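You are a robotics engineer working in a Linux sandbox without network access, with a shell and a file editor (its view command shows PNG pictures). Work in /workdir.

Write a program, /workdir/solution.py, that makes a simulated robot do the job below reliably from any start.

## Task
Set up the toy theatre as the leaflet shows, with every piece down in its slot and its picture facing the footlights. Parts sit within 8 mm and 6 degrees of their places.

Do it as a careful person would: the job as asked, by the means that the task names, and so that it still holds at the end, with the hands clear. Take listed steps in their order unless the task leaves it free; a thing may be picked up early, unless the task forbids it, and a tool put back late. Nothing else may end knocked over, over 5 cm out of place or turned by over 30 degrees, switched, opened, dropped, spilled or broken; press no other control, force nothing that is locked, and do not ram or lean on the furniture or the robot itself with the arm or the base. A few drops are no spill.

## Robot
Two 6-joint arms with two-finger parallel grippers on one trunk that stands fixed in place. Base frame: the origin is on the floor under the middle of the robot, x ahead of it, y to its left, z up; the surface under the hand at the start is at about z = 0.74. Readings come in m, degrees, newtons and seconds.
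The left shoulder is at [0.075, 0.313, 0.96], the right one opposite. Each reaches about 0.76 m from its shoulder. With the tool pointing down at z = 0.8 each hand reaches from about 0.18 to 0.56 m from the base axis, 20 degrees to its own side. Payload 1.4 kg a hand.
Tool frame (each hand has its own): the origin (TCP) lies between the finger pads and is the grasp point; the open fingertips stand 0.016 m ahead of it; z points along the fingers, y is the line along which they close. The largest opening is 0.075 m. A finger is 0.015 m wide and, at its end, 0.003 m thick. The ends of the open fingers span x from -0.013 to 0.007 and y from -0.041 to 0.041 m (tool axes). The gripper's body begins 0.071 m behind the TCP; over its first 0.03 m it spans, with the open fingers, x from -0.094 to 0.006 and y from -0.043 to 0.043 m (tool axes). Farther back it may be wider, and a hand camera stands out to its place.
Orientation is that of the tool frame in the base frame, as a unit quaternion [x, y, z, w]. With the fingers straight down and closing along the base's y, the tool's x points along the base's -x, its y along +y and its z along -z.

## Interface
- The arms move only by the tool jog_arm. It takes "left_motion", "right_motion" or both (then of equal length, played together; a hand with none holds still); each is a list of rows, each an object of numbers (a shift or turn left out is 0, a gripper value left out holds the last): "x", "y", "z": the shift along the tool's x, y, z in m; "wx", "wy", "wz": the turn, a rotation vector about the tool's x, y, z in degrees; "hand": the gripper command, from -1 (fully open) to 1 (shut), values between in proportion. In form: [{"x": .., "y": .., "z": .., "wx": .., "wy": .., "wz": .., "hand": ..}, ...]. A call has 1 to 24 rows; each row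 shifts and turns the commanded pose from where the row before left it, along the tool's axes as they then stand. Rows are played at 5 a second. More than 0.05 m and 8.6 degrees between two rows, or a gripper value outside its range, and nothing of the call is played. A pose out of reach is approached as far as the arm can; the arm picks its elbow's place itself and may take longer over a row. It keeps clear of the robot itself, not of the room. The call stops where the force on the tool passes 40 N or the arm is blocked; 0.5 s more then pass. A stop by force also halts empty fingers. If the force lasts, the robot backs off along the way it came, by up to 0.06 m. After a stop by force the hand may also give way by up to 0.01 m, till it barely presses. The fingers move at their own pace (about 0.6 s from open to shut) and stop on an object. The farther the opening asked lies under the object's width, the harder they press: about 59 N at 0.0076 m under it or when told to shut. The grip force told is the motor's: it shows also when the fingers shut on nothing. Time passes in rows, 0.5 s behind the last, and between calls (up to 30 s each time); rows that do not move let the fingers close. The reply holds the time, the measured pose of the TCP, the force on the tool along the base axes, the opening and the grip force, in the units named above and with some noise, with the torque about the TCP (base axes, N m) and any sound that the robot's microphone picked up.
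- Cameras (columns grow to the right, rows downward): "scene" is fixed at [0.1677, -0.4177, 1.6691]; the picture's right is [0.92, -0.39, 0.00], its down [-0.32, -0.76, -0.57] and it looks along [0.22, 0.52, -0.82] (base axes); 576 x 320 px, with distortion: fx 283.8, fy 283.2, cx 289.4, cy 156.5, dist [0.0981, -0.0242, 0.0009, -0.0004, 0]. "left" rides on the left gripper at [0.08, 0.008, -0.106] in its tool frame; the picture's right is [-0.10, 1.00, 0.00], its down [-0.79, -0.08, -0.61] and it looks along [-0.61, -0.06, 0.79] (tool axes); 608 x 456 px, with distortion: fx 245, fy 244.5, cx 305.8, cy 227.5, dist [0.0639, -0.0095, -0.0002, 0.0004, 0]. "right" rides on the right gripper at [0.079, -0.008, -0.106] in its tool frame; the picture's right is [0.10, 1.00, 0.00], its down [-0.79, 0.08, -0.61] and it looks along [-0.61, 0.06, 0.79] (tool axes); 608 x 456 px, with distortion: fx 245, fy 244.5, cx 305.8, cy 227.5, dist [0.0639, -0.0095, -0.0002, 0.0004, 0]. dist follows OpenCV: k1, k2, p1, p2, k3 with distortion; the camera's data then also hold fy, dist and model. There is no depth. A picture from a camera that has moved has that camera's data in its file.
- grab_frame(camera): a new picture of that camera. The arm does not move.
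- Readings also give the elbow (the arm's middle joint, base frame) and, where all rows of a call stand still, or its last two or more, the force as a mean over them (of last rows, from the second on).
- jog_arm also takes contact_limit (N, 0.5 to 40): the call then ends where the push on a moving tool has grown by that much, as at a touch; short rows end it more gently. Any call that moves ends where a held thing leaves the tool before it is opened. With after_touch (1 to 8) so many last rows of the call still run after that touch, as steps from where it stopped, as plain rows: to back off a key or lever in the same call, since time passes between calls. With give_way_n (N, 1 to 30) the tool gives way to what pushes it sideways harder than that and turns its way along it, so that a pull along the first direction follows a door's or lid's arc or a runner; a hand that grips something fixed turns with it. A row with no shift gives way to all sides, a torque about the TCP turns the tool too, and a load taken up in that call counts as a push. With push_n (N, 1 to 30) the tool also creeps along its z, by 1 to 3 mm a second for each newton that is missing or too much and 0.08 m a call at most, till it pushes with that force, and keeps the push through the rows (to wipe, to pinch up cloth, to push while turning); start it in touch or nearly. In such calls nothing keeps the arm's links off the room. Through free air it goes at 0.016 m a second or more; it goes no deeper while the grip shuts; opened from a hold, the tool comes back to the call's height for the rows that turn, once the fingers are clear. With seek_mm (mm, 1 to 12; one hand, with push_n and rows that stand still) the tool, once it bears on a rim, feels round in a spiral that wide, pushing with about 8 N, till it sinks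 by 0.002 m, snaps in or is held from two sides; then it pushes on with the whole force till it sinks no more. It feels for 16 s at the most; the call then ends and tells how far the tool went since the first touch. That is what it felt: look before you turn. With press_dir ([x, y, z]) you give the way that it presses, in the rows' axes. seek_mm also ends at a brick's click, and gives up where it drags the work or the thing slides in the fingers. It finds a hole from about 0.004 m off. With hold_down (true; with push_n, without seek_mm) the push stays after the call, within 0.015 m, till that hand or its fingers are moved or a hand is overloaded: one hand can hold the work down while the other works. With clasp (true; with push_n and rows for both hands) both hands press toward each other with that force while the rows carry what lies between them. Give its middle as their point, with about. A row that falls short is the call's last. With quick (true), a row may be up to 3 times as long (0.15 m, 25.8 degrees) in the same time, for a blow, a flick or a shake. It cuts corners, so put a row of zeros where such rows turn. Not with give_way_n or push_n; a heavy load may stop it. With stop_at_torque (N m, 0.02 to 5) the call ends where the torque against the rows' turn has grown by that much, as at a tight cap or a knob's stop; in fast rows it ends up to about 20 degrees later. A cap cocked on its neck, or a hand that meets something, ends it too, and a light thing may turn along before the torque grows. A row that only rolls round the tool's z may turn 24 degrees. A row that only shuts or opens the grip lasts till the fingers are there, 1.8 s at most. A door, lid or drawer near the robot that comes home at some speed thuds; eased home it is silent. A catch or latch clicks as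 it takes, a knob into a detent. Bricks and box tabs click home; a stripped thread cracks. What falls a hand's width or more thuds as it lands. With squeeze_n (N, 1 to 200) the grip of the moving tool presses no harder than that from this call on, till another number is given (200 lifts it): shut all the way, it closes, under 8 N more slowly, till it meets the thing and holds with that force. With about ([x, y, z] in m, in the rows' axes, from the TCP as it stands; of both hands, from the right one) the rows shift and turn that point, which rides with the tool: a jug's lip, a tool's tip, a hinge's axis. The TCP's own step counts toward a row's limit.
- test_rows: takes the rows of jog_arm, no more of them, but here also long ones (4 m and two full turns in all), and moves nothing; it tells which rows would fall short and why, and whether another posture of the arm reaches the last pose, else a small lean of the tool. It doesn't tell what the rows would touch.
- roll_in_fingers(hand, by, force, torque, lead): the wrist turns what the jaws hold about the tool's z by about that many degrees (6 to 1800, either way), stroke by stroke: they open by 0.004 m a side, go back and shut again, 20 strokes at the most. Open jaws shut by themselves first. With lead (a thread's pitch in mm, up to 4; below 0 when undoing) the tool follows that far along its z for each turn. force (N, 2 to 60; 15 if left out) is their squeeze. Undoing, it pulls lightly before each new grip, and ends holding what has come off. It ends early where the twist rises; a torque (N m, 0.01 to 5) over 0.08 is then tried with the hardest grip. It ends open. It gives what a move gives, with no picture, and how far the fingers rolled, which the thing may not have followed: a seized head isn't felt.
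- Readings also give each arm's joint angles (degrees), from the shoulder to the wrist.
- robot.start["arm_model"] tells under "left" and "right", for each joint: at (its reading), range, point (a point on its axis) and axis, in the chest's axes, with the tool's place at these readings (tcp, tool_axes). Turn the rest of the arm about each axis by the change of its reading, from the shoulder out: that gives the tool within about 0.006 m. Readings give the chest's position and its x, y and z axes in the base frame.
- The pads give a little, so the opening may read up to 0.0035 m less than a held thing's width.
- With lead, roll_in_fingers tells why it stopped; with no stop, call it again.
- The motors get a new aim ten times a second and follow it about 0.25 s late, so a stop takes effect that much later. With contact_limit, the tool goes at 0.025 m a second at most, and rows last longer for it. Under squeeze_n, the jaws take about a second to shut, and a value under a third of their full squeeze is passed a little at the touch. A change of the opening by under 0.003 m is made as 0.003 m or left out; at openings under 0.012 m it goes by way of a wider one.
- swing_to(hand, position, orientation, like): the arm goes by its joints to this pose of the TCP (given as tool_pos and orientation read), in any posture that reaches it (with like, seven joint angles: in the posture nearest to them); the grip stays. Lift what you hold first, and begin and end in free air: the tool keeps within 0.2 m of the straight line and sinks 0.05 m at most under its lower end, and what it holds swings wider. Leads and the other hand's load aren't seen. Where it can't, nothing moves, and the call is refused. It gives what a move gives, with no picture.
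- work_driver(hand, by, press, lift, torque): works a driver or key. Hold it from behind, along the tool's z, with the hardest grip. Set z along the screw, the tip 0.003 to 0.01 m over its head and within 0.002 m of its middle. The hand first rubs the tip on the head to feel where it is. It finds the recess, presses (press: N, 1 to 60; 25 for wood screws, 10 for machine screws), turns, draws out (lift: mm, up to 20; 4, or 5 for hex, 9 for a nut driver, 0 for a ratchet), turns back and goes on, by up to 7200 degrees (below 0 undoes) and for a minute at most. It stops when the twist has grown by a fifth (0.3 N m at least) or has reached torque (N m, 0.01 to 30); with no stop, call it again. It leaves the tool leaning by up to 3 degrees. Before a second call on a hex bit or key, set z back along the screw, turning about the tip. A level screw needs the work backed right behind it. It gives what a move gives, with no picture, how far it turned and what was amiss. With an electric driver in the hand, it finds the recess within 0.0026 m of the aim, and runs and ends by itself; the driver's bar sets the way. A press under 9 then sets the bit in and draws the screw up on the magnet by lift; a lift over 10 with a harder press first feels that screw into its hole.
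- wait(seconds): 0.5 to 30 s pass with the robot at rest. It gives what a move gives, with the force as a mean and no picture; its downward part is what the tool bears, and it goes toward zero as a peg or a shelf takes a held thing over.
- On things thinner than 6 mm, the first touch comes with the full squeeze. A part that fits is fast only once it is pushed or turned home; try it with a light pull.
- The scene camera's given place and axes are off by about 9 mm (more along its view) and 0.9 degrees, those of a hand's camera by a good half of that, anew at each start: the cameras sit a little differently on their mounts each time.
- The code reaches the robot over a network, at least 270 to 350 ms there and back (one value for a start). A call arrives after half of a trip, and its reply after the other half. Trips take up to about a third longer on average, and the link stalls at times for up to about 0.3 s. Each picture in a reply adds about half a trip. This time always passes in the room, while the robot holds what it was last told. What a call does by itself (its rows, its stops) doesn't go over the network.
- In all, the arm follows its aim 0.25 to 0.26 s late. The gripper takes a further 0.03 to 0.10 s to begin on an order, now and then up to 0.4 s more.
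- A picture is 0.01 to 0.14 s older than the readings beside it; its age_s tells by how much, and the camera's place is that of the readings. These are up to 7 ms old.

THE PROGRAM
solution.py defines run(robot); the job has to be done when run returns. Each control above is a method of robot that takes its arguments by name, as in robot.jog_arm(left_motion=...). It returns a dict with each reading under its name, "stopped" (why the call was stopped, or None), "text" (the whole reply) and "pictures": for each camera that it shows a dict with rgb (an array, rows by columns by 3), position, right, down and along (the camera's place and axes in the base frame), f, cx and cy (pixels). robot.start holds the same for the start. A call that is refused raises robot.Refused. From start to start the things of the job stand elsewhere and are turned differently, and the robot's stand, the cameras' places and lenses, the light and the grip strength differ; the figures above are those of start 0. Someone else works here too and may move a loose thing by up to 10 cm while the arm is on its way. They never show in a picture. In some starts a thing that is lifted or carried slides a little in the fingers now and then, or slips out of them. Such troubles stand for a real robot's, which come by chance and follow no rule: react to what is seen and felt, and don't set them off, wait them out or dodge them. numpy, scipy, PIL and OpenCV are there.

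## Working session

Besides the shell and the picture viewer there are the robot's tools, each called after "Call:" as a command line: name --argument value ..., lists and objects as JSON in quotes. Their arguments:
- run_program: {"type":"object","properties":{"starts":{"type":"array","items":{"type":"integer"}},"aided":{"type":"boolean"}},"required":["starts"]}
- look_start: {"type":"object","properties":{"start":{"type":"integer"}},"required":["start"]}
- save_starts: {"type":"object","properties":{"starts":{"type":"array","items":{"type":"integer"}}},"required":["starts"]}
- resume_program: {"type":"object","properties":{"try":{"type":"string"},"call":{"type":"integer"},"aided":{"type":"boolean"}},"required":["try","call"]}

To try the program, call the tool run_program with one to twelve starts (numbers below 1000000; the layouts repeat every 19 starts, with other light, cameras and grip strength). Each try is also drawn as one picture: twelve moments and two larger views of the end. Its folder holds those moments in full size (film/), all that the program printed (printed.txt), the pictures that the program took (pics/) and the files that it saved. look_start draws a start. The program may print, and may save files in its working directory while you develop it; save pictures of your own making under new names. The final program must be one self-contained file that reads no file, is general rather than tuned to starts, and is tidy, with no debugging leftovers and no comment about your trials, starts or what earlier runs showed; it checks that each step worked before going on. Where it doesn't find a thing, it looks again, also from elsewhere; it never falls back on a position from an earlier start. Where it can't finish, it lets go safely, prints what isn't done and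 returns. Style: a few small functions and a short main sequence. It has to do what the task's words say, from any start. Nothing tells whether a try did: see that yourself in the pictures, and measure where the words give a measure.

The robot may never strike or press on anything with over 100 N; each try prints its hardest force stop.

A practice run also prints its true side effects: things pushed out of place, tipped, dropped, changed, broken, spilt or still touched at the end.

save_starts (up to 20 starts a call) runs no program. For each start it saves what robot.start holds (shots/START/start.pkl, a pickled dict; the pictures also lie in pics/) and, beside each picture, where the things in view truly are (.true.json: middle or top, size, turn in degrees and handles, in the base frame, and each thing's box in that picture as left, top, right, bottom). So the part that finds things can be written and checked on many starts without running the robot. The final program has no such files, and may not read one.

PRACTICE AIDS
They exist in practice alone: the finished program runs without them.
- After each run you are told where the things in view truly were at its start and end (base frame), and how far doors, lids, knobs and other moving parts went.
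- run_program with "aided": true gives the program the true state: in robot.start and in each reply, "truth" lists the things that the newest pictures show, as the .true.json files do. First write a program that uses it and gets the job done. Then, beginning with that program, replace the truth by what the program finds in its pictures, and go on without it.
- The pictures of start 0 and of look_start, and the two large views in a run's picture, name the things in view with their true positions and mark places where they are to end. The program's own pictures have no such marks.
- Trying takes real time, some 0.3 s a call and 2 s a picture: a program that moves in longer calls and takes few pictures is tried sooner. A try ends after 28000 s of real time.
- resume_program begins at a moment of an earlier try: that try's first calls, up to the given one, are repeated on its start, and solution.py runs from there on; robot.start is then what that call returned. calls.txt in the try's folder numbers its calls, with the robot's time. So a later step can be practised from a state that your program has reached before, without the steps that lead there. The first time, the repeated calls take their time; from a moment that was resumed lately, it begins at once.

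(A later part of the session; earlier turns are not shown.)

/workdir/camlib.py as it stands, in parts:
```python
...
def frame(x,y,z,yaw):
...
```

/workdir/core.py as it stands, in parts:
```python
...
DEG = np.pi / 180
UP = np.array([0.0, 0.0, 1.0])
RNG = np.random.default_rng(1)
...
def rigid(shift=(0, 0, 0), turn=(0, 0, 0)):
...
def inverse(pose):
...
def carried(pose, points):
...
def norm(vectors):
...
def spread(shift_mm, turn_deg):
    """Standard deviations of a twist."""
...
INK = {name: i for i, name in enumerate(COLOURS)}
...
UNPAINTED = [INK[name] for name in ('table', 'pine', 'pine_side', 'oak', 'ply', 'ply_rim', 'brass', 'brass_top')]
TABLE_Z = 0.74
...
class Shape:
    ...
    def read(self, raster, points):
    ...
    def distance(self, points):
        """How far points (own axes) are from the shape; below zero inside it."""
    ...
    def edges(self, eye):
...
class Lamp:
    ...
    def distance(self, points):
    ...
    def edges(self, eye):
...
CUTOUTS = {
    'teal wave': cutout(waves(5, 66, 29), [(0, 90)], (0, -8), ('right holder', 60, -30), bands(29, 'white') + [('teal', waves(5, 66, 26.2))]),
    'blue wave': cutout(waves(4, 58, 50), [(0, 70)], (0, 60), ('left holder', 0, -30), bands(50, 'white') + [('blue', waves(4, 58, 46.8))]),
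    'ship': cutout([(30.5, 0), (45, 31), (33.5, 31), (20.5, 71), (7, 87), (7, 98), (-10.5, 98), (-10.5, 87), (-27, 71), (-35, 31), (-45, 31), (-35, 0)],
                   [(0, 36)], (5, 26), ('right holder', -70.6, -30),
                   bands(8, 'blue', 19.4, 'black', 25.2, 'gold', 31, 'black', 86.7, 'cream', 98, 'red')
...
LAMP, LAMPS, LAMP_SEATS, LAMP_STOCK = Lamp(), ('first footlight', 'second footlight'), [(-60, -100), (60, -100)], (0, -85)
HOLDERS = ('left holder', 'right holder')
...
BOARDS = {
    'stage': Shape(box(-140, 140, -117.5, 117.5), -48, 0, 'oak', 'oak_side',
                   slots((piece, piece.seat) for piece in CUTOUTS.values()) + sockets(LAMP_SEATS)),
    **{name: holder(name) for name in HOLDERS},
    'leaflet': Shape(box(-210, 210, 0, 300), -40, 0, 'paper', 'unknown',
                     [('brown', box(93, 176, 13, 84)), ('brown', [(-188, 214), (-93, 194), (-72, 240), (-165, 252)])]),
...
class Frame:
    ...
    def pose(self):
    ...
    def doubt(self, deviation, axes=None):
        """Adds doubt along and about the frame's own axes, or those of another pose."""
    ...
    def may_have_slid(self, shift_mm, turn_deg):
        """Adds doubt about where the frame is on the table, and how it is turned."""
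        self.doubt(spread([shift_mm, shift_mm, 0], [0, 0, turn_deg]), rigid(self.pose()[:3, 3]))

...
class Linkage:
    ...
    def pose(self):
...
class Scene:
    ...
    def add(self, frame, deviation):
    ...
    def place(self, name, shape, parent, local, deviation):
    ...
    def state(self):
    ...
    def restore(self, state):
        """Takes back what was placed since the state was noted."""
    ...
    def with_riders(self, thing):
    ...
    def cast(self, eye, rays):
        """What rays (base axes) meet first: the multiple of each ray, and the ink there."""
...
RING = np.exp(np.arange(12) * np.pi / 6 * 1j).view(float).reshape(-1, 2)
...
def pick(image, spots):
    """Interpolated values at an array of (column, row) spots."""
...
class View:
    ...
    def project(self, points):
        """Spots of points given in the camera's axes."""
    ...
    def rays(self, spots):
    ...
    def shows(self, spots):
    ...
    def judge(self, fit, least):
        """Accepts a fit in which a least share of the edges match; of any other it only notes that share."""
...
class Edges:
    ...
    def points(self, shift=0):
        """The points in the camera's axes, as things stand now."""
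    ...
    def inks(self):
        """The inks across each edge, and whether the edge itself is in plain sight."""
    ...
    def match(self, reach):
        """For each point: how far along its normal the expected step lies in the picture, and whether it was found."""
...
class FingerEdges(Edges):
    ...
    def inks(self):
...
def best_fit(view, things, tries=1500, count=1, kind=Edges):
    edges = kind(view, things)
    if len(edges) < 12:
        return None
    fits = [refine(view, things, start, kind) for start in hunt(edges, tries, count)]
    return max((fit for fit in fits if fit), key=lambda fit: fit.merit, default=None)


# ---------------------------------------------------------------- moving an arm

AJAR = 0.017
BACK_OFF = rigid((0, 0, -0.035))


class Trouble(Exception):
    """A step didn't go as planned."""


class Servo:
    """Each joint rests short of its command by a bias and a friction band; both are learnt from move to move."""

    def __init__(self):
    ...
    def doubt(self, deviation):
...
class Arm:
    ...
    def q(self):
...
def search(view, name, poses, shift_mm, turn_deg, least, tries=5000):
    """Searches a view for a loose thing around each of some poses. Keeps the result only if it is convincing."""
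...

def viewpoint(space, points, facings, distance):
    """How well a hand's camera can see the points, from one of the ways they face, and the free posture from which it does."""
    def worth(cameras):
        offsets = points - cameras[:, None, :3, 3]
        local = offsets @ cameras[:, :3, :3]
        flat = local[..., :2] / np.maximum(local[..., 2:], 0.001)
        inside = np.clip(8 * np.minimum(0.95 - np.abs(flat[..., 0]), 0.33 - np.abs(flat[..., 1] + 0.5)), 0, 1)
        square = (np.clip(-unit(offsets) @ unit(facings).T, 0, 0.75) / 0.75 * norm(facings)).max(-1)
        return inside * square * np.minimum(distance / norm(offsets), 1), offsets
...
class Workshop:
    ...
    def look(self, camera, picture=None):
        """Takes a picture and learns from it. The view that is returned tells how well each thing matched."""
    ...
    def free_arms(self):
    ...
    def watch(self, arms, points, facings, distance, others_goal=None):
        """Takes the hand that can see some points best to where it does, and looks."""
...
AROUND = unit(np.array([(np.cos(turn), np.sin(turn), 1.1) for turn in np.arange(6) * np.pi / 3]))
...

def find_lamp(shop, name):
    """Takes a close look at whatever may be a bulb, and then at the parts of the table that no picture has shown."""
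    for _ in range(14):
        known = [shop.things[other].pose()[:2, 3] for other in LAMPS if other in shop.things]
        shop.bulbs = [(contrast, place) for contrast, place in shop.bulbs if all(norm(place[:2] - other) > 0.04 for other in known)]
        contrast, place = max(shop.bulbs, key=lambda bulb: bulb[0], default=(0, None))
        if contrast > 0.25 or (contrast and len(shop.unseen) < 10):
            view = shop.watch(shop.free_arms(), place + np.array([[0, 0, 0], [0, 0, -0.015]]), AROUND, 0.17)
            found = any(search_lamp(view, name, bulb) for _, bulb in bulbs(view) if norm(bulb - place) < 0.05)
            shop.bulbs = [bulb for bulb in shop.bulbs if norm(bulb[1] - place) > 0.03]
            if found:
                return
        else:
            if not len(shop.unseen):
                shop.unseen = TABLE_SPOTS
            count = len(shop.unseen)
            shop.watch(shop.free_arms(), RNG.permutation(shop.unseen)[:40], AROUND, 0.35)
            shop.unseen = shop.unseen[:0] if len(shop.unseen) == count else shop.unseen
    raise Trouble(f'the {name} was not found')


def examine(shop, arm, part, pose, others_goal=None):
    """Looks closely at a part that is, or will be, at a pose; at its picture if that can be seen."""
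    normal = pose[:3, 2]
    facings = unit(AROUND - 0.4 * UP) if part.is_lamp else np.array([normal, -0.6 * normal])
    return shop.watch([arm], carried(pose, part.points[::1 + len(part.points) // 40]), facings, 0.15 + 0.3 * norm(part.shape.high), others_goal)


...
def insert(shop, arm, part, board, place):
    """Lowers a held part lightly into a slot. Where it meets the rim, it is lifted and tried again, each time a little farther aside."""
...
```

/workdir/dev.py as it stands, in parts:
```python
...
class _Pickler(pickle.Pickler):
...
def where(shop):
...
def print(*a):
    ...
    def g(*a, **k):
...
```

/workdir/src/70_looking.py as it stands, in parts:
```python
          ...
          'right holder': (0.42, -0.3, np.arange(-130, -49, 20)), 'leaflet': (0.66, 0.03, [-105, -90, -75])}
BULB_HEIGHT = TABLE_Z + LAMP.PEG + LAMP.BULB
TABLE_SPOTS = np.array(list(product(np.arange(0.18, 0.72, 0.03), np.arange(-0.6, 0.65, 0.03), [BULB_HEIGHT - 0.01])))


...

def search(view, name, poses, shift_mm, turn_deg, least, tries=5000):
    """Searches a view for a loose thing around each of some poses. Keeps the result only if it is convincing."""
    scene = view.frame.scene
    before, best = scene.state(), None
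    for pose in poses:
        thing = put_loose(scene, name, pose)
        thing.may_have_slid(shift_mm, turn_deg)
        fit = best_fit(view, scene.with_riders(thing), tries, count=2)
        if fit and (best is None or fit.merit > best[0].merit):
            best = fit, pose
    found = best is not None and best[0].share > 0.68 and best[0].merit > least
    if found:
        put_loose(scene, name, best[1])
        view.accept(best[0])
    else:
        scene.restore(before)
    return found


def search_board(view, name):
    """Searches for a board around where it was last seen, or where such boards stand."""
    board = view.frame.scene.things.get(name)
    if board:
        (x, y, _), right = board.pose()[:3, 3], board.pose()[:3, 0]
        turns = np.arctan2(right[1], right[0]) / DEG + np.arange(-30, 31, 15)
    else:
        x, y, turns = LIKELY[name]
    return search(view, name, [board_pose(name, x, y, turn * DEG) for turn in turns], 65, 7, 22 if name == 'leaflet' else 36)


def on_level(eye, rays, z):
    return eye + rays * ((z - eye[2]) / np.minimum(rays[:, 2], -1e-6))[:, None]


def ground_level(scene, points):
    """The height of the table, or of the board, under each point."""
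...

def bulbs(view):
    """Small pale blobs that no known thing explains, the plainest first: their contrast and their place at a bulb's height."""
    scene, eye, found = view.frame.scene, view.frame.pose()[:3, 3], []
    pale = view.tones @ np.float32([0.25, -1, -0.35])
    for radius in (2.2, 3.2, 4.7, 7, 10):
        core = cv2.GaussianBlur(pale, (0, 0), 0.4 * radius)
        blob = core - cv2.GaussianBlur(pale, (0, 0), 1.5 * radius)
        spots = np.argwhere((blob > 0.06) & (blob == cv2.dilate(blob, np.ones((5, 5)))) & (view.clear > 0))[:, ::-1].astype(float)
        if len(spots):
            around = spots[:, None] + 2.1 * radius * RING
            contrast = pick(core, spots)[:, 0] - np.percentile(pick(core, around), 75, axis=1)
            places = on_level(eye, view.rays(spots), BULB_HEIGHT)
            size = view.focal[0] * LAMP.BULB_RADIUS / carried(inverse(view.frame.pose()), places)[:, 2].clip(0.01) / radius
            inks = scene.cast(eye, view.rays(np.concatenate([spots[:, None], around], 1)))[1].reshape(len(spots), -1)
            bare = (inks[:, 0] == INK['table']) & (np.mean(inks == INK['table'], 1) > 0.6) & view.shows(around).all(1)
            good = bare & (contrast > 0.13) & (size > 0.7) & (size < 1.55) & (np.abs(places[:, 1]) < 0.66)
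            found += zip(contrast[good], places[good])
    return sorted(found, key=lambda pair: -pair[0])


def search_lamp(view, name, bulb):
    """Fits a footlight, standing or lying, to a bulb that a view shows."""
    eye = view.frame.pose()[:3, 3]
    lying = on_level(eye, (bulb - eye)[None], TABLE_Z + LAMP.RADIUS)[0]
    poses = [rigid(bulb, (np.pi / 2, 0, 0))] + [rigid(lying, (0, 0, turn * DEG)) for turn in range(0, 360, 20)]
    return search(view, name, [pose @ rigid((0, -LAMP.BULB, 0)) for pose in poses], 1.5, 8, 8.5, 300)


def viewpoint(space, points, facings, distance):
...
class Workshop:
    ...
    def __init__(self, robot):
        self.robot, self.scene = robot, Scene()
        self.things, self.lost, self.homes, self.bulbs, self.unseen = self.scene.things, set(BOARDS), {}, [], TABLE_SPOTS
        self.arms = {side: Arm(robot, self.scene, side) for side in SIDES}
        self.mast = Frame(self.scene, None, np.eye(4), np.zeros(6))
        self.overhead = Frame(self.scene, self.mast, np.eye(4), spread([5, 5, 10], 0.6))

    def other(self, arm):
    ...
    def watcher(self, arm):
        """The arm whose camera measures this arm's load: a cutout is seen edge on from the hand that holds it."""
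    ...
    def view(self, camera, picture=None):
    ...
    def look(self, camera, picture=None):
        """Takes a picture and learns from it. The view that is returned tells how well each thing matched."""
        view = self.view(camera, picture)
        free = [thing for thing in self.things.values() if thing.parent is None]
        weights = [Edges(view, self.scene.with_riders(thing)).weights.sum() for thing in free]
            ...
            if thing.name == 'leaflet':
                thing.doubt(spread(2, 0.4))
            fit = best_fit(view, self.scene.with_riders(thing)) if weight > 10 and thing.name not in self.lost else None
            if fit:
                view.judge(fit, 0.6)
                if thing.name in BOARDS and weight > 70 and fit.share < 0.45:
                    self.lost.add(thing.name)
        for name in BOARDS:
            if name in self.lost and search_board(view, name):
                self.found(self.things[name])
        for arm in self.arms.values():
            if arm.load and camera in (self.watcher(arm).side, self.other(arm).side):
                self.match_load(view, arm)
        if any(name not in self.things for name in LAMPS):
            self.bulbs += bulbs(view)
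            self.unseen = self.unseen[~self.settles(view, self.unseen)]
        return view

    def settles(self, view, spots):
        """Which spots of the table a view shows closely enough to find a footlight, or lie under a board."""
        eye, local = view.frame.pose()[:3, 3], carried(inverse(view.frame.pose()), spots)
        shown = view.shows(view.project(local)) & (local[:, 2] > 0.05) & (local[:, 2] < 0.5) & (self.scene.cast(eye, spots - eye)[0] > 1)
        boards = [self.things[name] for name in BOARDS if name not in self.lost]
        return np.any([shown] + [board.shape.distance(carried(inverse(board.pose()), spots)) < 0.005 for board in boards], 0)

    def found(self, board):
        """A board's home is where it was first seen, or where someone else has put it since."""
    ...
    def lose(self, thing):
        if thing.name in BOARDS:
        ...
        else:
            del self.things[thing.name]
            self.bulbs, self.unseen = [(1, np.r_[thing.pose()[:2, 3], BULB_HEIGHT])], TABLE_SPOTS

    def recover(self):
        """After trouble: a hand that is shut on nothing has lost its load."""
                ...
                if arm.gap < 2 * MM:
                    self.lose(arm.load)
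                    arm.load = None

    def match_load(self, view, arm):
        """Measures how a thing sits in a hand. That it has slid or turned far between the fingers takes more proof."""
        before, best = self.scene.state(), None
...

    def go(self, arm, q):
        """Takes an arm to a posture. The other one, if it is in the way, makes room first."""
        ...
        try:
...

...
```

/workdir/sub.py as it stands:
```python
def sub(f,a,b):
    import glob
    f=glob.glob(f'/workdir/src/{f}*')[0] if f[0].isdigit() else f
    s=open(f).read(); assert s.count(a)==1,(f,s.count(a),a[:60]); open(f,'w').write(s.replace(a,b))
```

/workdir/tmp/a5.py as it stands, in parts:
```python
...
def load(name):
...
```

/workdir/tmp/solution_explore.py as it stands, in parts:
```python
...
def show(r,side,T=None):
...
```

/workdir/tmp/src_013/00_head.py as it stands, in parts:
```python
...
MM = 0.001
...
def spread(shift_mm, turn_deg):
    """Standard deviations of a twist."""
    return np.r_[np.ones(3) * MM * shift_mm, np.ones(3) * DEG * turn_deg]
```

View /workdir/tmp/m1.jpg

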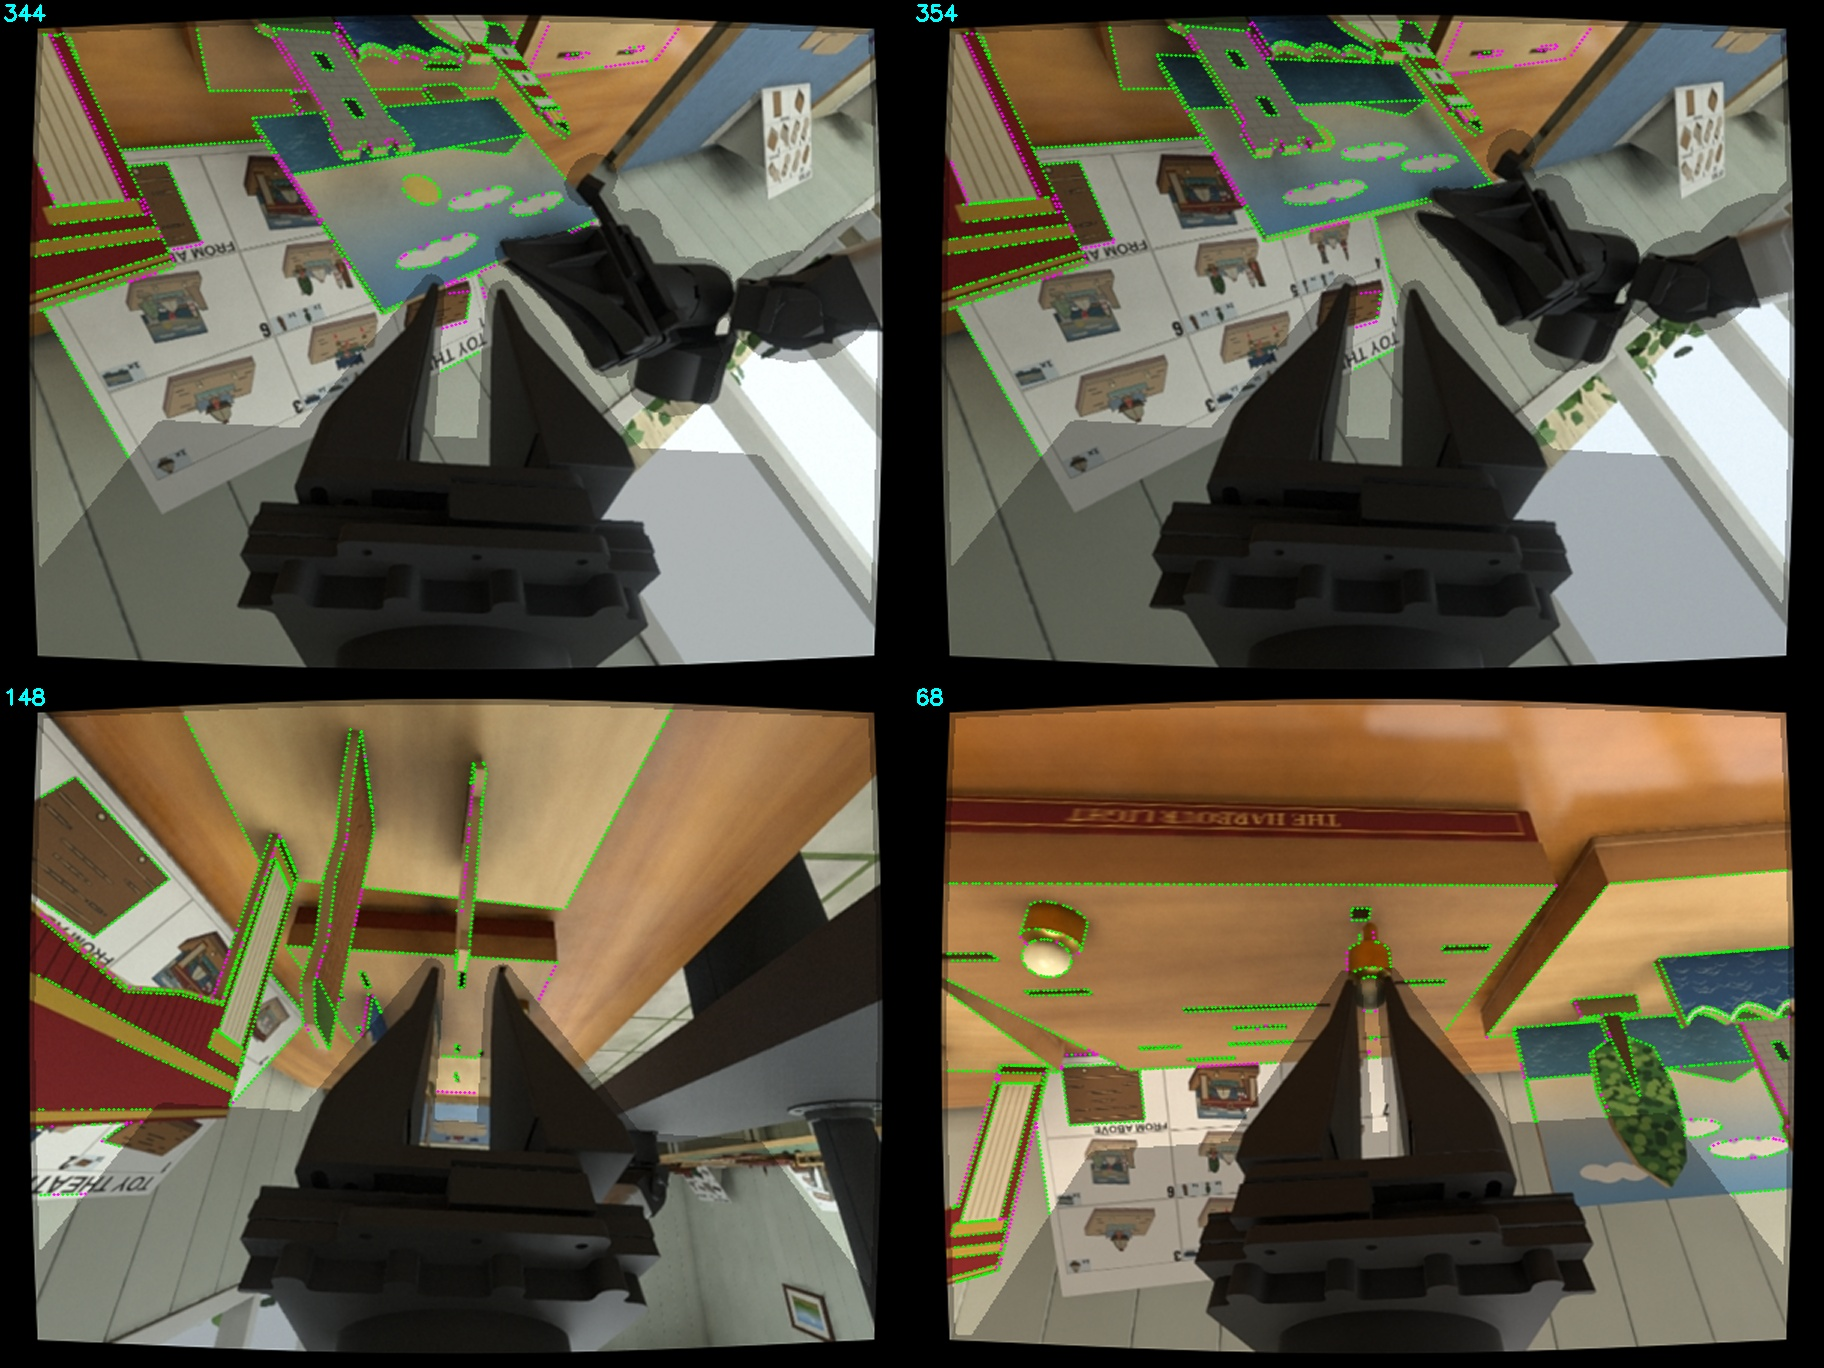

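View /workdir/tmp/m.jpg

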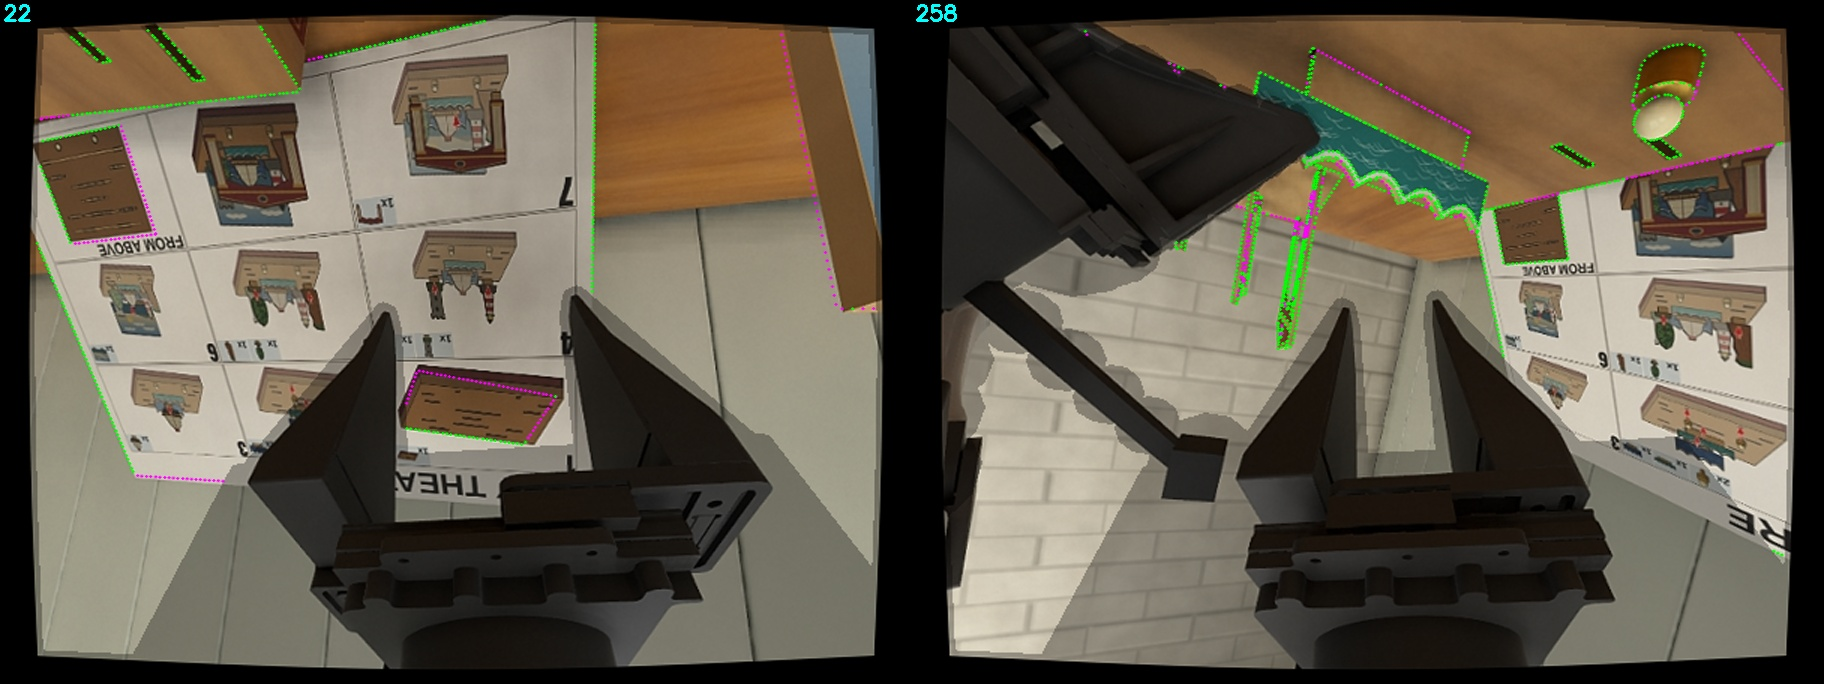

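```bash
cd /workdir && python3 - <<'E'
from sub import sub
sub('40',"""    return max((fit for fit in fits if fit), key=lambda fit: fit.merit, default=None)
""","""    return max((fit for fit in fits if fit), key=lambda fit: fit.merit, default=None)


def best_match(view, thing, axes, doubts, enough):
    \"\"\"Fits a thing under growing doubts about its pose, till a share of its edges match. To have moved farther takes more proof.\"\"\"
    scene = view.frame.scene
    before, best = scene.state(), None
    for deviation in doubts:
        if best is None or best.share < enough:
            thing.doubt(deviation, axes)
            fit = best_fit(view, scene.with_riders(thing), count=3 if deviation.any() else 1)
            scene.restore(before)
            if fit and (best is None or fit.merit > best.merit + 3 + 0.1 * fit.edges.weights.sum()):
                best = fit
    return best
""")
sub('70',"""BULB_HEIGHT = TABLE_Z + LAMP.PEG + LAMP.BULB
TABLE_SPOTS = np.array(list(product(np.arange(0.18, 0.72, 0.03), np.arange(-0.6, 0.65, 0.03), [BULB_HEIGHT - 0.01])))
""","""NUDGES = spread(0, 0), spread([8, 8, 0], [0, 0, 4])
SLIPS = [spread([shift, 0, shift], [0, turn, 0]) for shift, turn in ((0.7, 0.8), (4, 6), (8, 18))]
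BARE = UNPAINTED + [INK['oak_side'], INK['hole']]
TABLE_SPOTS = np.array(list(product(np.arange(0.18, 0.72, 0.03), np.arange(-0.6, 0.65, 0.03), [TABLE_Z])))
""")
sub('70',"""def on_level(eye, rays, z):
    return eye + rays * ((z - eye[2]) / np.minimum(rays[:, 2], -1e-6))[:, None]


""","")
sub('70',"""def bulbs(view):
    \"\"\"Small pale blobs that no known thing explains, the plainest first: their contrast and their place at a bulb's height.\"\"\"
""","""def over_ground(scene, points, height):
    return np.c_[points[:, :2], ground_level(scene, points) + height]


def first_at_height(scene, eye, rays, height):
    \"\"\"Where rays first come down to a height over the table or over a board.\"\"\"
    places = np.zeros_like(rays)
    for level in TABLE_Z - np.array([0, BOARDS[HOLDERS[0]].back, BOARDS['stage'].back]):
        there = eye + rays * ((level + height - eye[2]) / np.minimum(rays[:, 2], -1e-6))[:, None]
        places = np.where(ground_level(scene, there)[:, None] >= level, there, places)
    return places


def bulbs(view):
    \"\"\"Small pale blobs that no known thing explains, the plainest first: their contrast, and their place at a bulb's height.\"\"\"
""")
sub('70',"""            places = on_level(eye, view.rays(spots), BULB_HEIGHT)
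""","""            places = first_at_height(scene, eye, view.rays(spots), LAMP.BULB)
""")
sub('70',"""            bare = (inks[:, 0] == INK['table']) & (np.mean(inks == INK['table'], 1) > 0.6) & view.shows(around).all(1)
            good = bare & (contrast > 0.13) & (size > 0.7) & (size < 1.55) & (np.abs(places[:, 1]) < 0.66)
""","""            bare = np.isin(inks[:, 0], BARE) & (np.isin(inks, BARE).mean(1) > 0.6) & view.shows(around).all(1)
            good = bare & (contrast > 0.13) & (size > 0.65) & (size < 1.55) & (np.abs(places[:, 1]) < 0.66)
""")
sub('70',"""    eye = view.frame.pose()[:3, 3]
    lying = on_level(eye, (bulb - eye)[None], TABLE_Z + LAMP.RADIUS)[0]
    poses = [rigid(bulb, (np.pi / 2, 0, 0))] + [rigid(lying, (0, 0, turn * DEG)) for turn in range(0, 360, 20)]
""","""    eye = view.frame.pose()[:3, 3]
    on_peg, in_socket, lying = (first_at_height(view.frame.scene, eye, (bulb - eye)[None], height)[0]
                                for height in (LAMP.PEG + LAMP.BULB, LAMP.BULB, LAMP.RADIUS))
    poses = [rigid(place, (np.pi / 2, 0, 0)) for place in (on_peg, in_socket)[:1 + (in_socket[2] > TABLE_Z + 0.03)]]
    poses += [rigid(lying, (0, 0, turn * DEG)) for turn in range(0, 360, 20)]
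""")
sub('70',"""        self.things, self.lost, self.homes, self.bulbs, self.unseen = self.scene.things, set(BOARDS), {}, [], TABLE_SPOTS
""","""        self.things, self.lost, self.homes, self.last_places = self.scene.things, set(BOARDS), {}, {}
        self.bulbs, self.unseen = [], TABLE_SPOTS
""")
sub('70',"""            fit = best_fit(view, self.scene.with_riders(thing)) if weight > 10 and thing.name not in self.lost else None
            if fit:
                view.judge(fit, 0.6)
                if thing.name in BOARDS and weight > 70 and fit.share < 0.45:
                    self.lost.add(thing.name)
        for name in BOARDS:
            if name in self.lost and search_board(view, name):
                self.found(self.things[name])
        for arm in self.arms.values():
            if arm.load and camera in (self.watcher(arm).side, self.other(arm).side):
                self.match_load(view, arm)
        if any(name not in self.things for name in LAMPS):
            self.bulbs += bulbs(view)
            self.unseen = self.unseen[~self.settles(view, self.unseen)]
        return view

    def settles(self, view, spots):
        \"\"\"Which spots of the table a view shows closely enough to find a footlight, or lie under a board.\"\"\"
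        eye, local = view.frame.pose()[:3, 3], carried(inverse(view.frame.pose()), spots)
        shown = view.shows(view.project(local)) & (local[:, 2] > 0.05) & (local[:, 2] < 0.5) & (self.scene.cast(eye, spots - eye)[0] > 1)
        boards = [self.things[name] for name in BOARDS if name not in self.lost]
        return np.any([shown] + [board.shape.distance(carried(inverse(board.pose()), spots)) < 0.005 for board in boards], 0)
""","""            if weight > 10 and thing.name not in self.lost:
                self.match_loose(view, thing, weight)
        for name in BOARDS:
            if name in self.lost and search_board(view, name):
                self.found(self.things[name])
        for arm in self.arms.values():
            if arm.load and camera in (self.watcher(arm).side, self.other(arm).side):
                self.match_load(view, arm)
        if any(name not in self.things for name in LAMPS):
            self.bulbs += bulbs(view)
            self.unseen = self.unseen[~self.settles(view, over_ground(self.scene, self.unseen, 0.012))]
        return view

    def match_loose(self, view, thing, weight):
        \"\"\"A board that should be in plain sight and isn't, though no fallen cutout can be hiding it, has been moved.\"\"\"
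        fit = best_match(view, thing, rigid(thing.pose()[:3, 3]), NUDGES[:1 + (weight > 20)], 0.7)
        if fit:
            view.judge(fit, 0.6)
            if thing.name in BOARDS and weight > 70 and fit.share < 0.45 and all(name in self.things for name in CUTOUTS):
                self.lost.add(thing.name)

    def match_load(self, view, arm):
        fit = best_match(view, arm.load, arm.pose(), SLIPS, 0.8)
        if fit and fit.edges.weights.sum() > (6 if arm.load.shape is LAMP else 25):
            view.judge(fit, 0.55)

    def settles(self, view, spots):
        \"\"\"Which spots a view shows closely enough to find a footlight there, or are taken up by something else.\"\"\"
        eye, local = view.frame.pose()[:3, 3], carried(inverse(view.frame.pose()), spots)
        shown = view.shows(view.project(local)) & (local[:, 2] > 0.05) & (local[:, 2] < 0.5) & (self.scene.cast(eye, spots - eye)[0] > 1)
        return np.any([shown] + [thing.shape.distance(carried(inverse(thing.pose()), spots)) < 0.006 for thing in self.things.values()], 0)
""")
import re
s=open('src/70_looking.py').read()
a=s.index('    def match_load(self, view, arm):\n        """Measures'); b=s.index('    def go(self, arm, q)')
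s=s[:a]+s[b:]; open('src/70_looking.py','w').write(s)
sub('70',"""            del self.things[thing.name]
            self.bulbs, self.unseen = [(1, np.r_[thing.pose()[:2, 3], BULB_HEIGHT])], TABLE_SPOTS
""","""            del self.things[thing.name]
            self.last_places[thing.name] = place = carried(thing.pose(), thing.shape.middle)
            self.bulbs, self.unseen = [(1, over_ground(self.scene, place[None], LAMP.BULB)[0])], TABLE_SPOTS
""")
E
grep -n "BULB_HEIGHT\|on_level" src/*; cat tmp/f1.py; cat tmp/f3.py | head -40
```

```text
import sys,re,time; sys.path.insert(0,'/workdir')
import core as g, numpy as np, cv2, runlib
np.set_printoptions(linewidth=200,suppress=True,precision=2)
R=runlib.Run(sys.argv[1]); L=open(R.path+'/dev.txt').read().splitlines(); ims=[]
for k,l in enumerate(L):
    m=re.match(r'\[(\d+) .*DROPPED (.*) \[(.*)\]',l)
    if not m or 'foot' in l or (sys.argv[2:] and m[2].split()[0] not in sys.argv[2:]): continue
    name=m[2]; last=np.array(m[3].split(),float)/1000; last[2]=.75
    calls=[int(x.split()[0][1:]) for x in L[k:] if '] look' in x][:4]
    B=[];t=time.time()
    for c in calls:
        shop,cam,pic=R.shop(c,vars(g)); v=shop.look(cam,pic); B.append(g.Backdrop(v))
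    part=g.Part(name,(0,0)); t1=time.time(); P,S=g.likely_poses(shop.scene,part,B,last)
    T=[x for c in calls for x in R.L[c][2]['truth'] if name.split()[0] in x['name']] if isinstance(R.L[calls[0]][2]['truth'],list) else [x for c in calls for x in R.L[c][2]['truth']['things'] if name.split()[0] in x['name']]
    mid=g.carried(P[0],(part.shape.low+part.shape.high)/2)
    print(name,'est',mid*1000,'n',P[0][:3,2],'true',np.array(T[0]['centre'])*1000 if T else None,S[[0,5,-1]],f'{t1-t:.0f}s {time.time()-t1:.0f}s',flush=True)
    row=[]
    for b in B:
        im=np.uint8(np.clip(b.view.rgb,0,255))[...,::-1].copy()
        cv2.polylines(im,[np.int32(b.view.project(g.carried(b.back@P[0],np.c_[part.shape.outline,0*part.shape.outline[:,0]])))],True,(255,0,255),1)
        row.append(cv2.resize(im,(456,342),interpolation=cv2.INTER_AREA))
    ims.append(np.hstack(row))
cv2.imwrite(f'/workdir/tmp/f_{sys.argv[1][-2:]}.jpg',np.vstack(ims))
import sys,re,time; sys.path.insert(0,'/workdir')
import core as g, numpy as np, cv2, runlib
np.set_printoptions(linewidth=200,suppress=True,precision=2)
R=runlib.Run('014_start20'); name='teal wave'; sh=g.SHAPES[name]; B=[]
for c in (57,59,61,62):
    shop,cam,pic=R.shop(c,vars(g)); v=shop.look(cam,pic); B.append(g.Backdrop(v))
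P=np.array([g.rigid((.442,-.076,.7745),(0,0,yaw*g.DEG))@g.rigid(-(sh.low+sh.high)/2) for yaw in range(0,360,6)])
pts=g.RNG.permutation(g.spots_near_outline(sh,.002,-1,-.002))[:120]; inks=sh.read(sh.picture,pts)
E=np.array([b.evidence(P,pts,inks) for b in B]); k=E.sum(0).argmax(); print(k*6,E[:,k], g.on_ground(shop.scene,sh,P[k:k+1])[0,:3,3]-P[k,:3,3])
f=lambda m:cv2.resize(cv2.applyColorMap(np.uint8(np.clip(m*35+128,0,255)),cv2.COLORMAP_JET),(456,342))
cv2.imwrite('tmp/m.jpg',np.vstack([np.hstack([f(b.favour[g.INK[i]]) for b in B]) for i in ('teal','ply')]))
```

```bash
cd /workdir && python3 - <<'E'
from sub import sub
s=open('src/70_looking.py').read()
a=s.index('def over_ground'); b=s.index('def viewpoint')
s=s[:a]+'''def on_level(eye, rays, z):
    return eye + rays * ((z - eye[2]) / np.minimum(rays[..., 2], -1e-6))[..., None]


def over_ground(scene, points, height):
    return np.c_[points[:, :2], ground_level(scene, points) + height]


def pale_blobs(view):
    """For each of several sizes: the radius in pixels, and the spots and contrasts of pale blobs where bare wood should show."""
    pale = view.tones @ np.float32([0.25, -1, -0.35])
    for radius in (2.2, 3.2, 4.7, 7, 10):
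        core = cv2.GaussianBlur(pale, (0, 0), 0.4 * radius)
        blob = core - cv2.GaussianBlur(pale, (0, 0), 1.5 * radius)
        spots = np.argwhere((blob > 0.06) & (blob == cv2.dilate(blob, np.ones((5, 5)))) & (view.clear > 0))[:, ::-1].astype(float)
        if len(spots):
            around = spots[:, None] + 2.1 * radius * RING
            contrast = pick(core, spots)[:, 0] - np.percentile(pick(core, around), 75, axis=1)
            inks = view.frame.scene.cast(view.frame.pose()[:3, 3], view.rays(np.concatenate([spots[:, None], around], 1)))[1]
            bare = np.isin(inks, BARE).reshape(len(spots), -1)
            good = bare[:, 0] & (bare.mean(1) > 0.6) & view.shows(around).all(1) & (contrast > 0.13)
            yield radius, spots[good], contrast[good]


def bulbs(view):
    """What may be bulbs in a view, the plainest first: their contrast, and their place if the footlight stands upright."""
    camera, found = view.frame.pose(), []
    for (radius, spots, contrast), (level, height) in product(pale_blobs(view), BULB_HEIGHTS.items()):
        places = on_level(camera[:3, 3], view.rays(spots), level + height)
        size = view.focal[0] * LAMP.BULB_RADIUS / carried(inverse(camera), places)[:, 2].clip(0.01) / radius
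        good = (size > 0.7) & (size < 1.55) & (np.abs(places[:, 1]) < 0.66) & (ground_level(view.frame.scene, places) >= level)
        found += zip(contrast[good], places[good])
    return sorted(found, key=lambda pair: -pair[0])


def search_lamp(view, name, places):
    """Fits a footlight, standing or lying, to one of the bulbs that a view shows."""
    eye, poses = view.frame.pose()[:3, 3], []
    for place in places:
        level = min(BULB_HEIGHTS, key=lambda level: abs(level + BULB_HEIGHTS[level] - place[2]))
        lying = on_level(eye, place - eye, level + LAMP.RADIUS)
        poses += [rigid(place, (np.pi / 2, 0, 0))] + [rigid(lying, (0, 0, turn * DEG)) for turn in range(0, 360, 20)]
    return search(view, name, [pose @ rigid((0, -LAMP.BULB, 0)) for pose in poses], 1.5, 8, 8.5, 300)


'''+s[b:]
open('src/70_looking.py','w').write(s)
sub('70',"""BARE = UNPAINTED""","""BULB_HEIGHTS = {TABLE_Z: LAMP.PEG + LAMP.BULB, **{TABLE_Z - BOARDS[name].back: LAMP.BULB for name in ('stage', *HOLDERS)}}
BARE = UNPAINTED""")
s=open('src/85_finding.py').read()
a=s.index('def find_lamp'); b=s.index('def examine')
s=s[:a]+'''def from_above():
    return UP + RNG.uniform(-0.5, 0.5, 3) * [1, 1, 0]


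def find_lamp(shop, name):
    """Takes a close look at whatever may be a bulb, and then at the parts of the table that no picture has shown."""
    def beyond(candidates, place, radius):
        return [(contrast, other) for contrast, other in candidates if norm(other[:2] - place[:2]) > radius]

    known = [shop.things[other].pose()[:3, 3] for other in LAMPS if other in shop.things]
    visited = list(known)
    for _ in range(20):
        for place in visited:
            shop.bulbs = beyond(shop.bulbs, place, 0.035)
        contrast, place = max(shop.bulbs, key=lambda bulb: bulb[0], default=(0, None))
        if contrast > 0.25 or (contrast and len(shop.unseen) < 10):
            view = shop.watch(shop.free_arms(), place + np.array([[0, 0, 0], [0, 0, -0.015]]), from_above(), 0.17)
            if search_lamp(view, name, [bulb for _, bulb in bulbs(view) if norm(bulb - place) < 0.06][:4]):
                return
            visited.append(place)
        else:
            if not len(shop.unseen):
                shop.unseen, visited = TABLE_SPOTS, list(known)
            count = len(shop.unseen)
            shop.watch(shop.free_arms(), over_ground(shop.scene, RNG.permutation(shop.unseen)[:40], 0.012), AROUND, 0.35)
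            shop.unseen = shop.unseen[:0] if len(shop.unseen) == count else shop.unseen
    raise Trouble(f'the {name} was not found')


'''+s[b:]
open('src/85_finding.py','w').write(s)
E
sed -i 's/ok=g.search_lamp(v,.first footlight.,B\[0\]\[1\])/ok=g.search_lamp(v,"first footlight",[b[1] for b in B[:4]])/' tmp/l1.py; python3 build.py dev.py && time python3 tmp/l1.py
cat > tmp/l2.py <<'E'
"""Bulb candidates of the survey looks."""
import sys,re,time; sys.path.insert(0,'/workdir')
import core as g, numpy as np, cv2, runlib
for run in ('012','013_start21','013_start23','014_start20','014_start24'):
    R=runlib.Run(run); B=[]
    for (i,c) in sorted(R.snaps):
        if i>13: break
        shop,cam,pic=R.shop(i,vars(g),c); v=shop.look(cam,pic); B+=g.bulbs(v)
    B.sort(key=lambda b:-b[0]); out=[]
    for c,p in B:
        if all(g.norm(p[:2]-q[:2])>.035 for _,q in out): out.append((c,p))
    print(run,len(out),' '.join(f'{c:.2f}{np.round(p*1000).astype(int)}' for c,p in out[:12]))
E
python3 tmp/l2.py
```

```text
2197 lines
014_start20 41 contrast 0.52 True share 0.88 merit 13.6 n 51 est [ 594.41 -239.03  760.14] [0. 0. 1.] true (0.6, -0.244, 1)
014_start24 16 contrast 0.24 True share 0.94 merit 21.1 n 71 est [ 247.65 -158.63  760.03] [-0. -0.  1.] true (0.248, -0.161, 1)
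014_start24 60 contrast 0.39 True share 0.95 merit 18.3 n 61 est [484.09 376.53 760.06] [-0.  0.  1.] true (0.485, 0.381, 1)
013_start23 33 contrast 0.30 False share 0.73 merit 6.2 n 33 est [ 307.96 -270.83  748.96] [-0.35 -0.94 -0.  ] true (0.309, -0.271, 0)
013_start23 35 contrast 0.21 False share 0.58 merit 5.9 n 52 est [ 304.38 -262.96  749.03] [-0.28 -0.96  0.  ] true (0.309, -0.271, 0)
013_start23 50 contrast 0.57 True share 0.90 merit 18.9 n 69 est [ 306.95 -271.7   749.  ] [ 0.32  0.95 -0.  ] true (0.309, -0.271, 0)
013_start21 18 contrast 0.39 True share 0.92 merit 13.6 n 48 est [598.19  76.   760.  ] [-0. -0.  1.] true (0.597, 0.07, 1)
013_start21 31 contrast 0.31 True share 0.95 merit 22.4 n 75 est [597.23  76.22 760.03] [-0. -0.  1.] true (0.597, 0.07, 1)
013_start21 16 contrast 0.50 True share 0.89 merit 17.3 n 64 est [ 261.83 -192.13  760.14] [-0.  0.  1.] true (0.262, -0.196, 1)
013_start23 16 contrast 0.52 True share 0.95 merit 19.9 n 66 est [ 266.06 -262.87  760.13] [-0. -0.  1.] true (0.267, -0.262, 1)
013_start23 18 contrast 0.25 True share 0.96 merit 20.9 n 69 est [560.88 364.09 760.07] [-0. -0.  1.] true (0.563, 0.364, 1)
013_start23 21 contrast 0.50 True share 0.94 merit 15.7 n 53 est [ 266.34 -261.83  760.15] [-0.  0.  1.] true (0.267, -0.262, 1)
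013_start23 23 contrast 0.47 True share 0.94 merit 15.7 n 53 est [ 265.69 -261.57  760.14] [-0.  0.  1.] true (0.267, -0.262, 1)
014_start24 97 contrast 0.34 True share 0.87 merit 13.4 n 52 est [223.64  -1.62 749.01] [ 0.15 -0.99 -0.  ] true (0.225, 0, 0)
014_start24 221 contrast 0.42 True share 0.98 merit 13.5 n 43 est [223.62  -1.92 749.01] [ 0.15 -0.99 -0.  ] true (0.225, 0, 0)
014_start24 43 no bulb
014_start24 50 contrast 0.17 False share 0.55 merit 4.2 n 42 est [737.41 655.51 749.03] [ 0.97 -0.22 -0.  ] true None
012 38 contrast 0.38 True share 0.99 merit 21.9 n 69 est [550.54 298.23 760.03] [ 0. -0.  1.] true None
012 19 0.46[509 -72 773] 0.42[551 298 773] 0.37[371  -7 773] 0.34[517 232 807] 0.29[ 590 -444  773] 0.26[ 608 -115  773] 0.25[725 -85 773] 0.24[ 624 -181  773] 0.23[599 -77 773] 0.22[ 688 -224  773] 0.21[ 627 -255  773] 0.19[ 695 -171  773]
013_start21 9 0.54[ 262 -193  773] 0.40[599  72 773] 0.25[557  75 807] 0.19[ 581 -509  773] 0.19[ 628 -386  773] 0.17[ 561 -563  773] 0.16[ 605 -450  773] 0.14[ 166 -204  773] 0.13[ 488 -322  773]
013_start23 14 0.54[ 266 -264  773] 0.40[565 368 773] 0.22[ 758 -557  773] 0.20[ 743 -185  773] 0.18[ 719 -140  773] 0.17[ 521 -125  773] 0.17[ 588 -446  773] 0.17[ 595 -332  773] 0.17[715 347 773] 0.16[ 481 -429  773] 0.16[ 714 -243  773] 0.14[ 649 -206  773]
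014_start20 19 0.50[295 166 773] 0.50[ 598 -238  773] 0.41[416 -12 773] 0.28[651 -54 773] 0.24[ 710 -224  773] 0.23[ 669 -105  773] 0.22[ 696 -183  773] 0.22[ 682 -144  773] 0.21[636 -11 773] 0.21[ 399 -350  773] 0.21[ 624 -442  773] 0.17[ 705 -300  773]
014_start24 17 0.52[ 247 -163  773] 0.20[ 688 -595  773] 0.19[ 635 -527  773] 0.18[ 712 -386  773] 0.18[ 431 -207  773] 0.17[ 719 -313  773] 0.17[ 587 -369  773] 0.17[ 752 -286  773] 0.16[ 566 -305  773] 0.16[ 606 -432  773] 0.16[ 702 -539  773] 0.16[ 545 -572  773]
real	0m44.141s
user	1m26.248s
sys	0m0.325s
```

```bash
cd /workdir && python3 - <<'E'
from sub import sub
sub('70','''    """For each of several sizes: the radius in pixels, and the spots and contrasts of pale blobs where bare wood should show."""''',
 '''    """Pale blobs where bare wood should show. For each radius in pixels: their spots, contrasts and the depths of that wood."""''')
sub('70',"""            inks = view.frame.scene.cast(view.frame.pose()[:3, 3], view.rays(np.concatenate([spots[:, None], around], 1)))[1]
""","""            depth, inks = view.frame.scene.cast(view.frame.pose()[:3, 3], view.rays(np.concatenate([spots[:, None], around], 1)))
""")
sub('70',"yield radius, spots[good], contrast[good]","yield radius, spots[good], contrast[good], depth.reshape(bare.shape)[good, 0]")
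sub('70',"""    for (radius, spots, contrast), (level, height) in product(pale_blobs(view), BULB_HEIGHTS.items()):
        places = on_level(camera[:3, 3], view.rays(spots), level + height)
        size = view.focal[0] * LAMP.BULB_RADIUS / carried(inverse(camera), places)[:, 2].clip(0.01) / radius
        good = (size > 0.7) & (size < 1.55) & (np.abs(places[:, 1]) < 0.66) & (ground_level(view.frame.scene, places) >= level)
""","""    for (radius, spots, contrast, behind), (level, height) in product(pale_blobs(view), BULB_HEIGHTS.items()):
        places = on_level(camera[:3, 3], view.rays(spots), level + height)
        depth = carried(inverse(camera), places)[:, 2].clip(0.01)
        size = view.focal[0] * LAMP.BULB_RADIUS / depth / radius
        good = (size > 0.7) & (size < 1.55) & (depth < behind) & (ground_level(view.frame.scene, places) >= level)
""")
sub('70',"""def search(view, name, poses, shift_mm, turn_deg, least, tries=5000):""","""def search(view, name, poses, deviation, least, tries=5000):""")
sub('70',"""        thing.may_have_slid(shift_mm, turn_deg)
        fit = best_fit(view, scene.with_riders(thing), tries, count=2)""","""        thing.doubt(deviation, rigid(carried(pose, thing.shape.middle)))
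        fit = best_fit(view, scene.with_riders(thing), tries, count=2)""")
sub('70',"""for turn in turns], 65, 7, 22 if name == 'leaflet' else 36)""","""for turn in turns], sliding(65, 7), 22 if name == 'leaflet' else 36)""")
sub('70',"""for pose in poses], 1.5, 8, 8.5, 300)""","""for pose in poses], sliding(1.5, 8), 8.5, 300)""")
sub('70',"""NUDGES = spread(0, 0), spread([8, 8, 0], [0, 0, 4])""","""NUDGES = sliding(0, 0), sliding(8, 4)""")
sub('00',"""    return np.r_[np.ones(3) * MM * shift_mm, np.ones(3) * DEG * turn_deg]
""","""    return np.r_[np.ones(3) * MM * shift_mm, np.ones(3) * DEG * turn_deg]


def sliding(shift_mm, turn_deg):
    \"\"\"The same for a thing that stays level.\"\"\"
    return spread([shift_mm, shift_mm, 0], [0, 0, turn_deg])
""")
sub('30',"self.doubt(spread([shift_mm, shift_mm, 0], [0, 0, turn_deg]), rigid(self.pose()[:3, 3]))","self.doubt(sliding(shift_mm, turn_deg), rigid(self.pose()[:3, 3]))")
sub('70',"""            if arm.load and camera in (self.watcher(arm).side, self.other(arm).side):""","""            if arm.load and (camera in (self.watcher(arm).side, self.other(arm).side) or camera == arm.side and arm.gap > 0.01):""")
sub('70',"""                    self.lose(arm.load)
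                    arm.load = None
""","""                    self.lose(arm.load)
                    arm.load = None
        for name in self.homes:
            self.things[name].may_have_slid(1.5, 0.5)
""")
E
grep -n "def spread" -A8 src/00_head.py | head -3; grep -n "NUDGES\|^SLIPS" src/70_looking.py
```

```text
65:def spread(shift_mm, turn_deg):
66-    """Standard deviations of a twist."""
67-    return np.r_[np.ones(3) * MM * shift_mm, np.ones(3) * DEG * turn_deg]
9:NUDGES = sliding(0, 0), sliding(8, 4)
10:SLIPS = [spread([shift, 0, shift], [0, turn, 0]) for shift, turn in ((0.7, 0.8), (4, 6), (8, 18))]
219:        fit = best_match(view, thing, rigid(thing.pose()[:3, 3]), NUDGES[:1 + (weight > 20)], 0.7)
```

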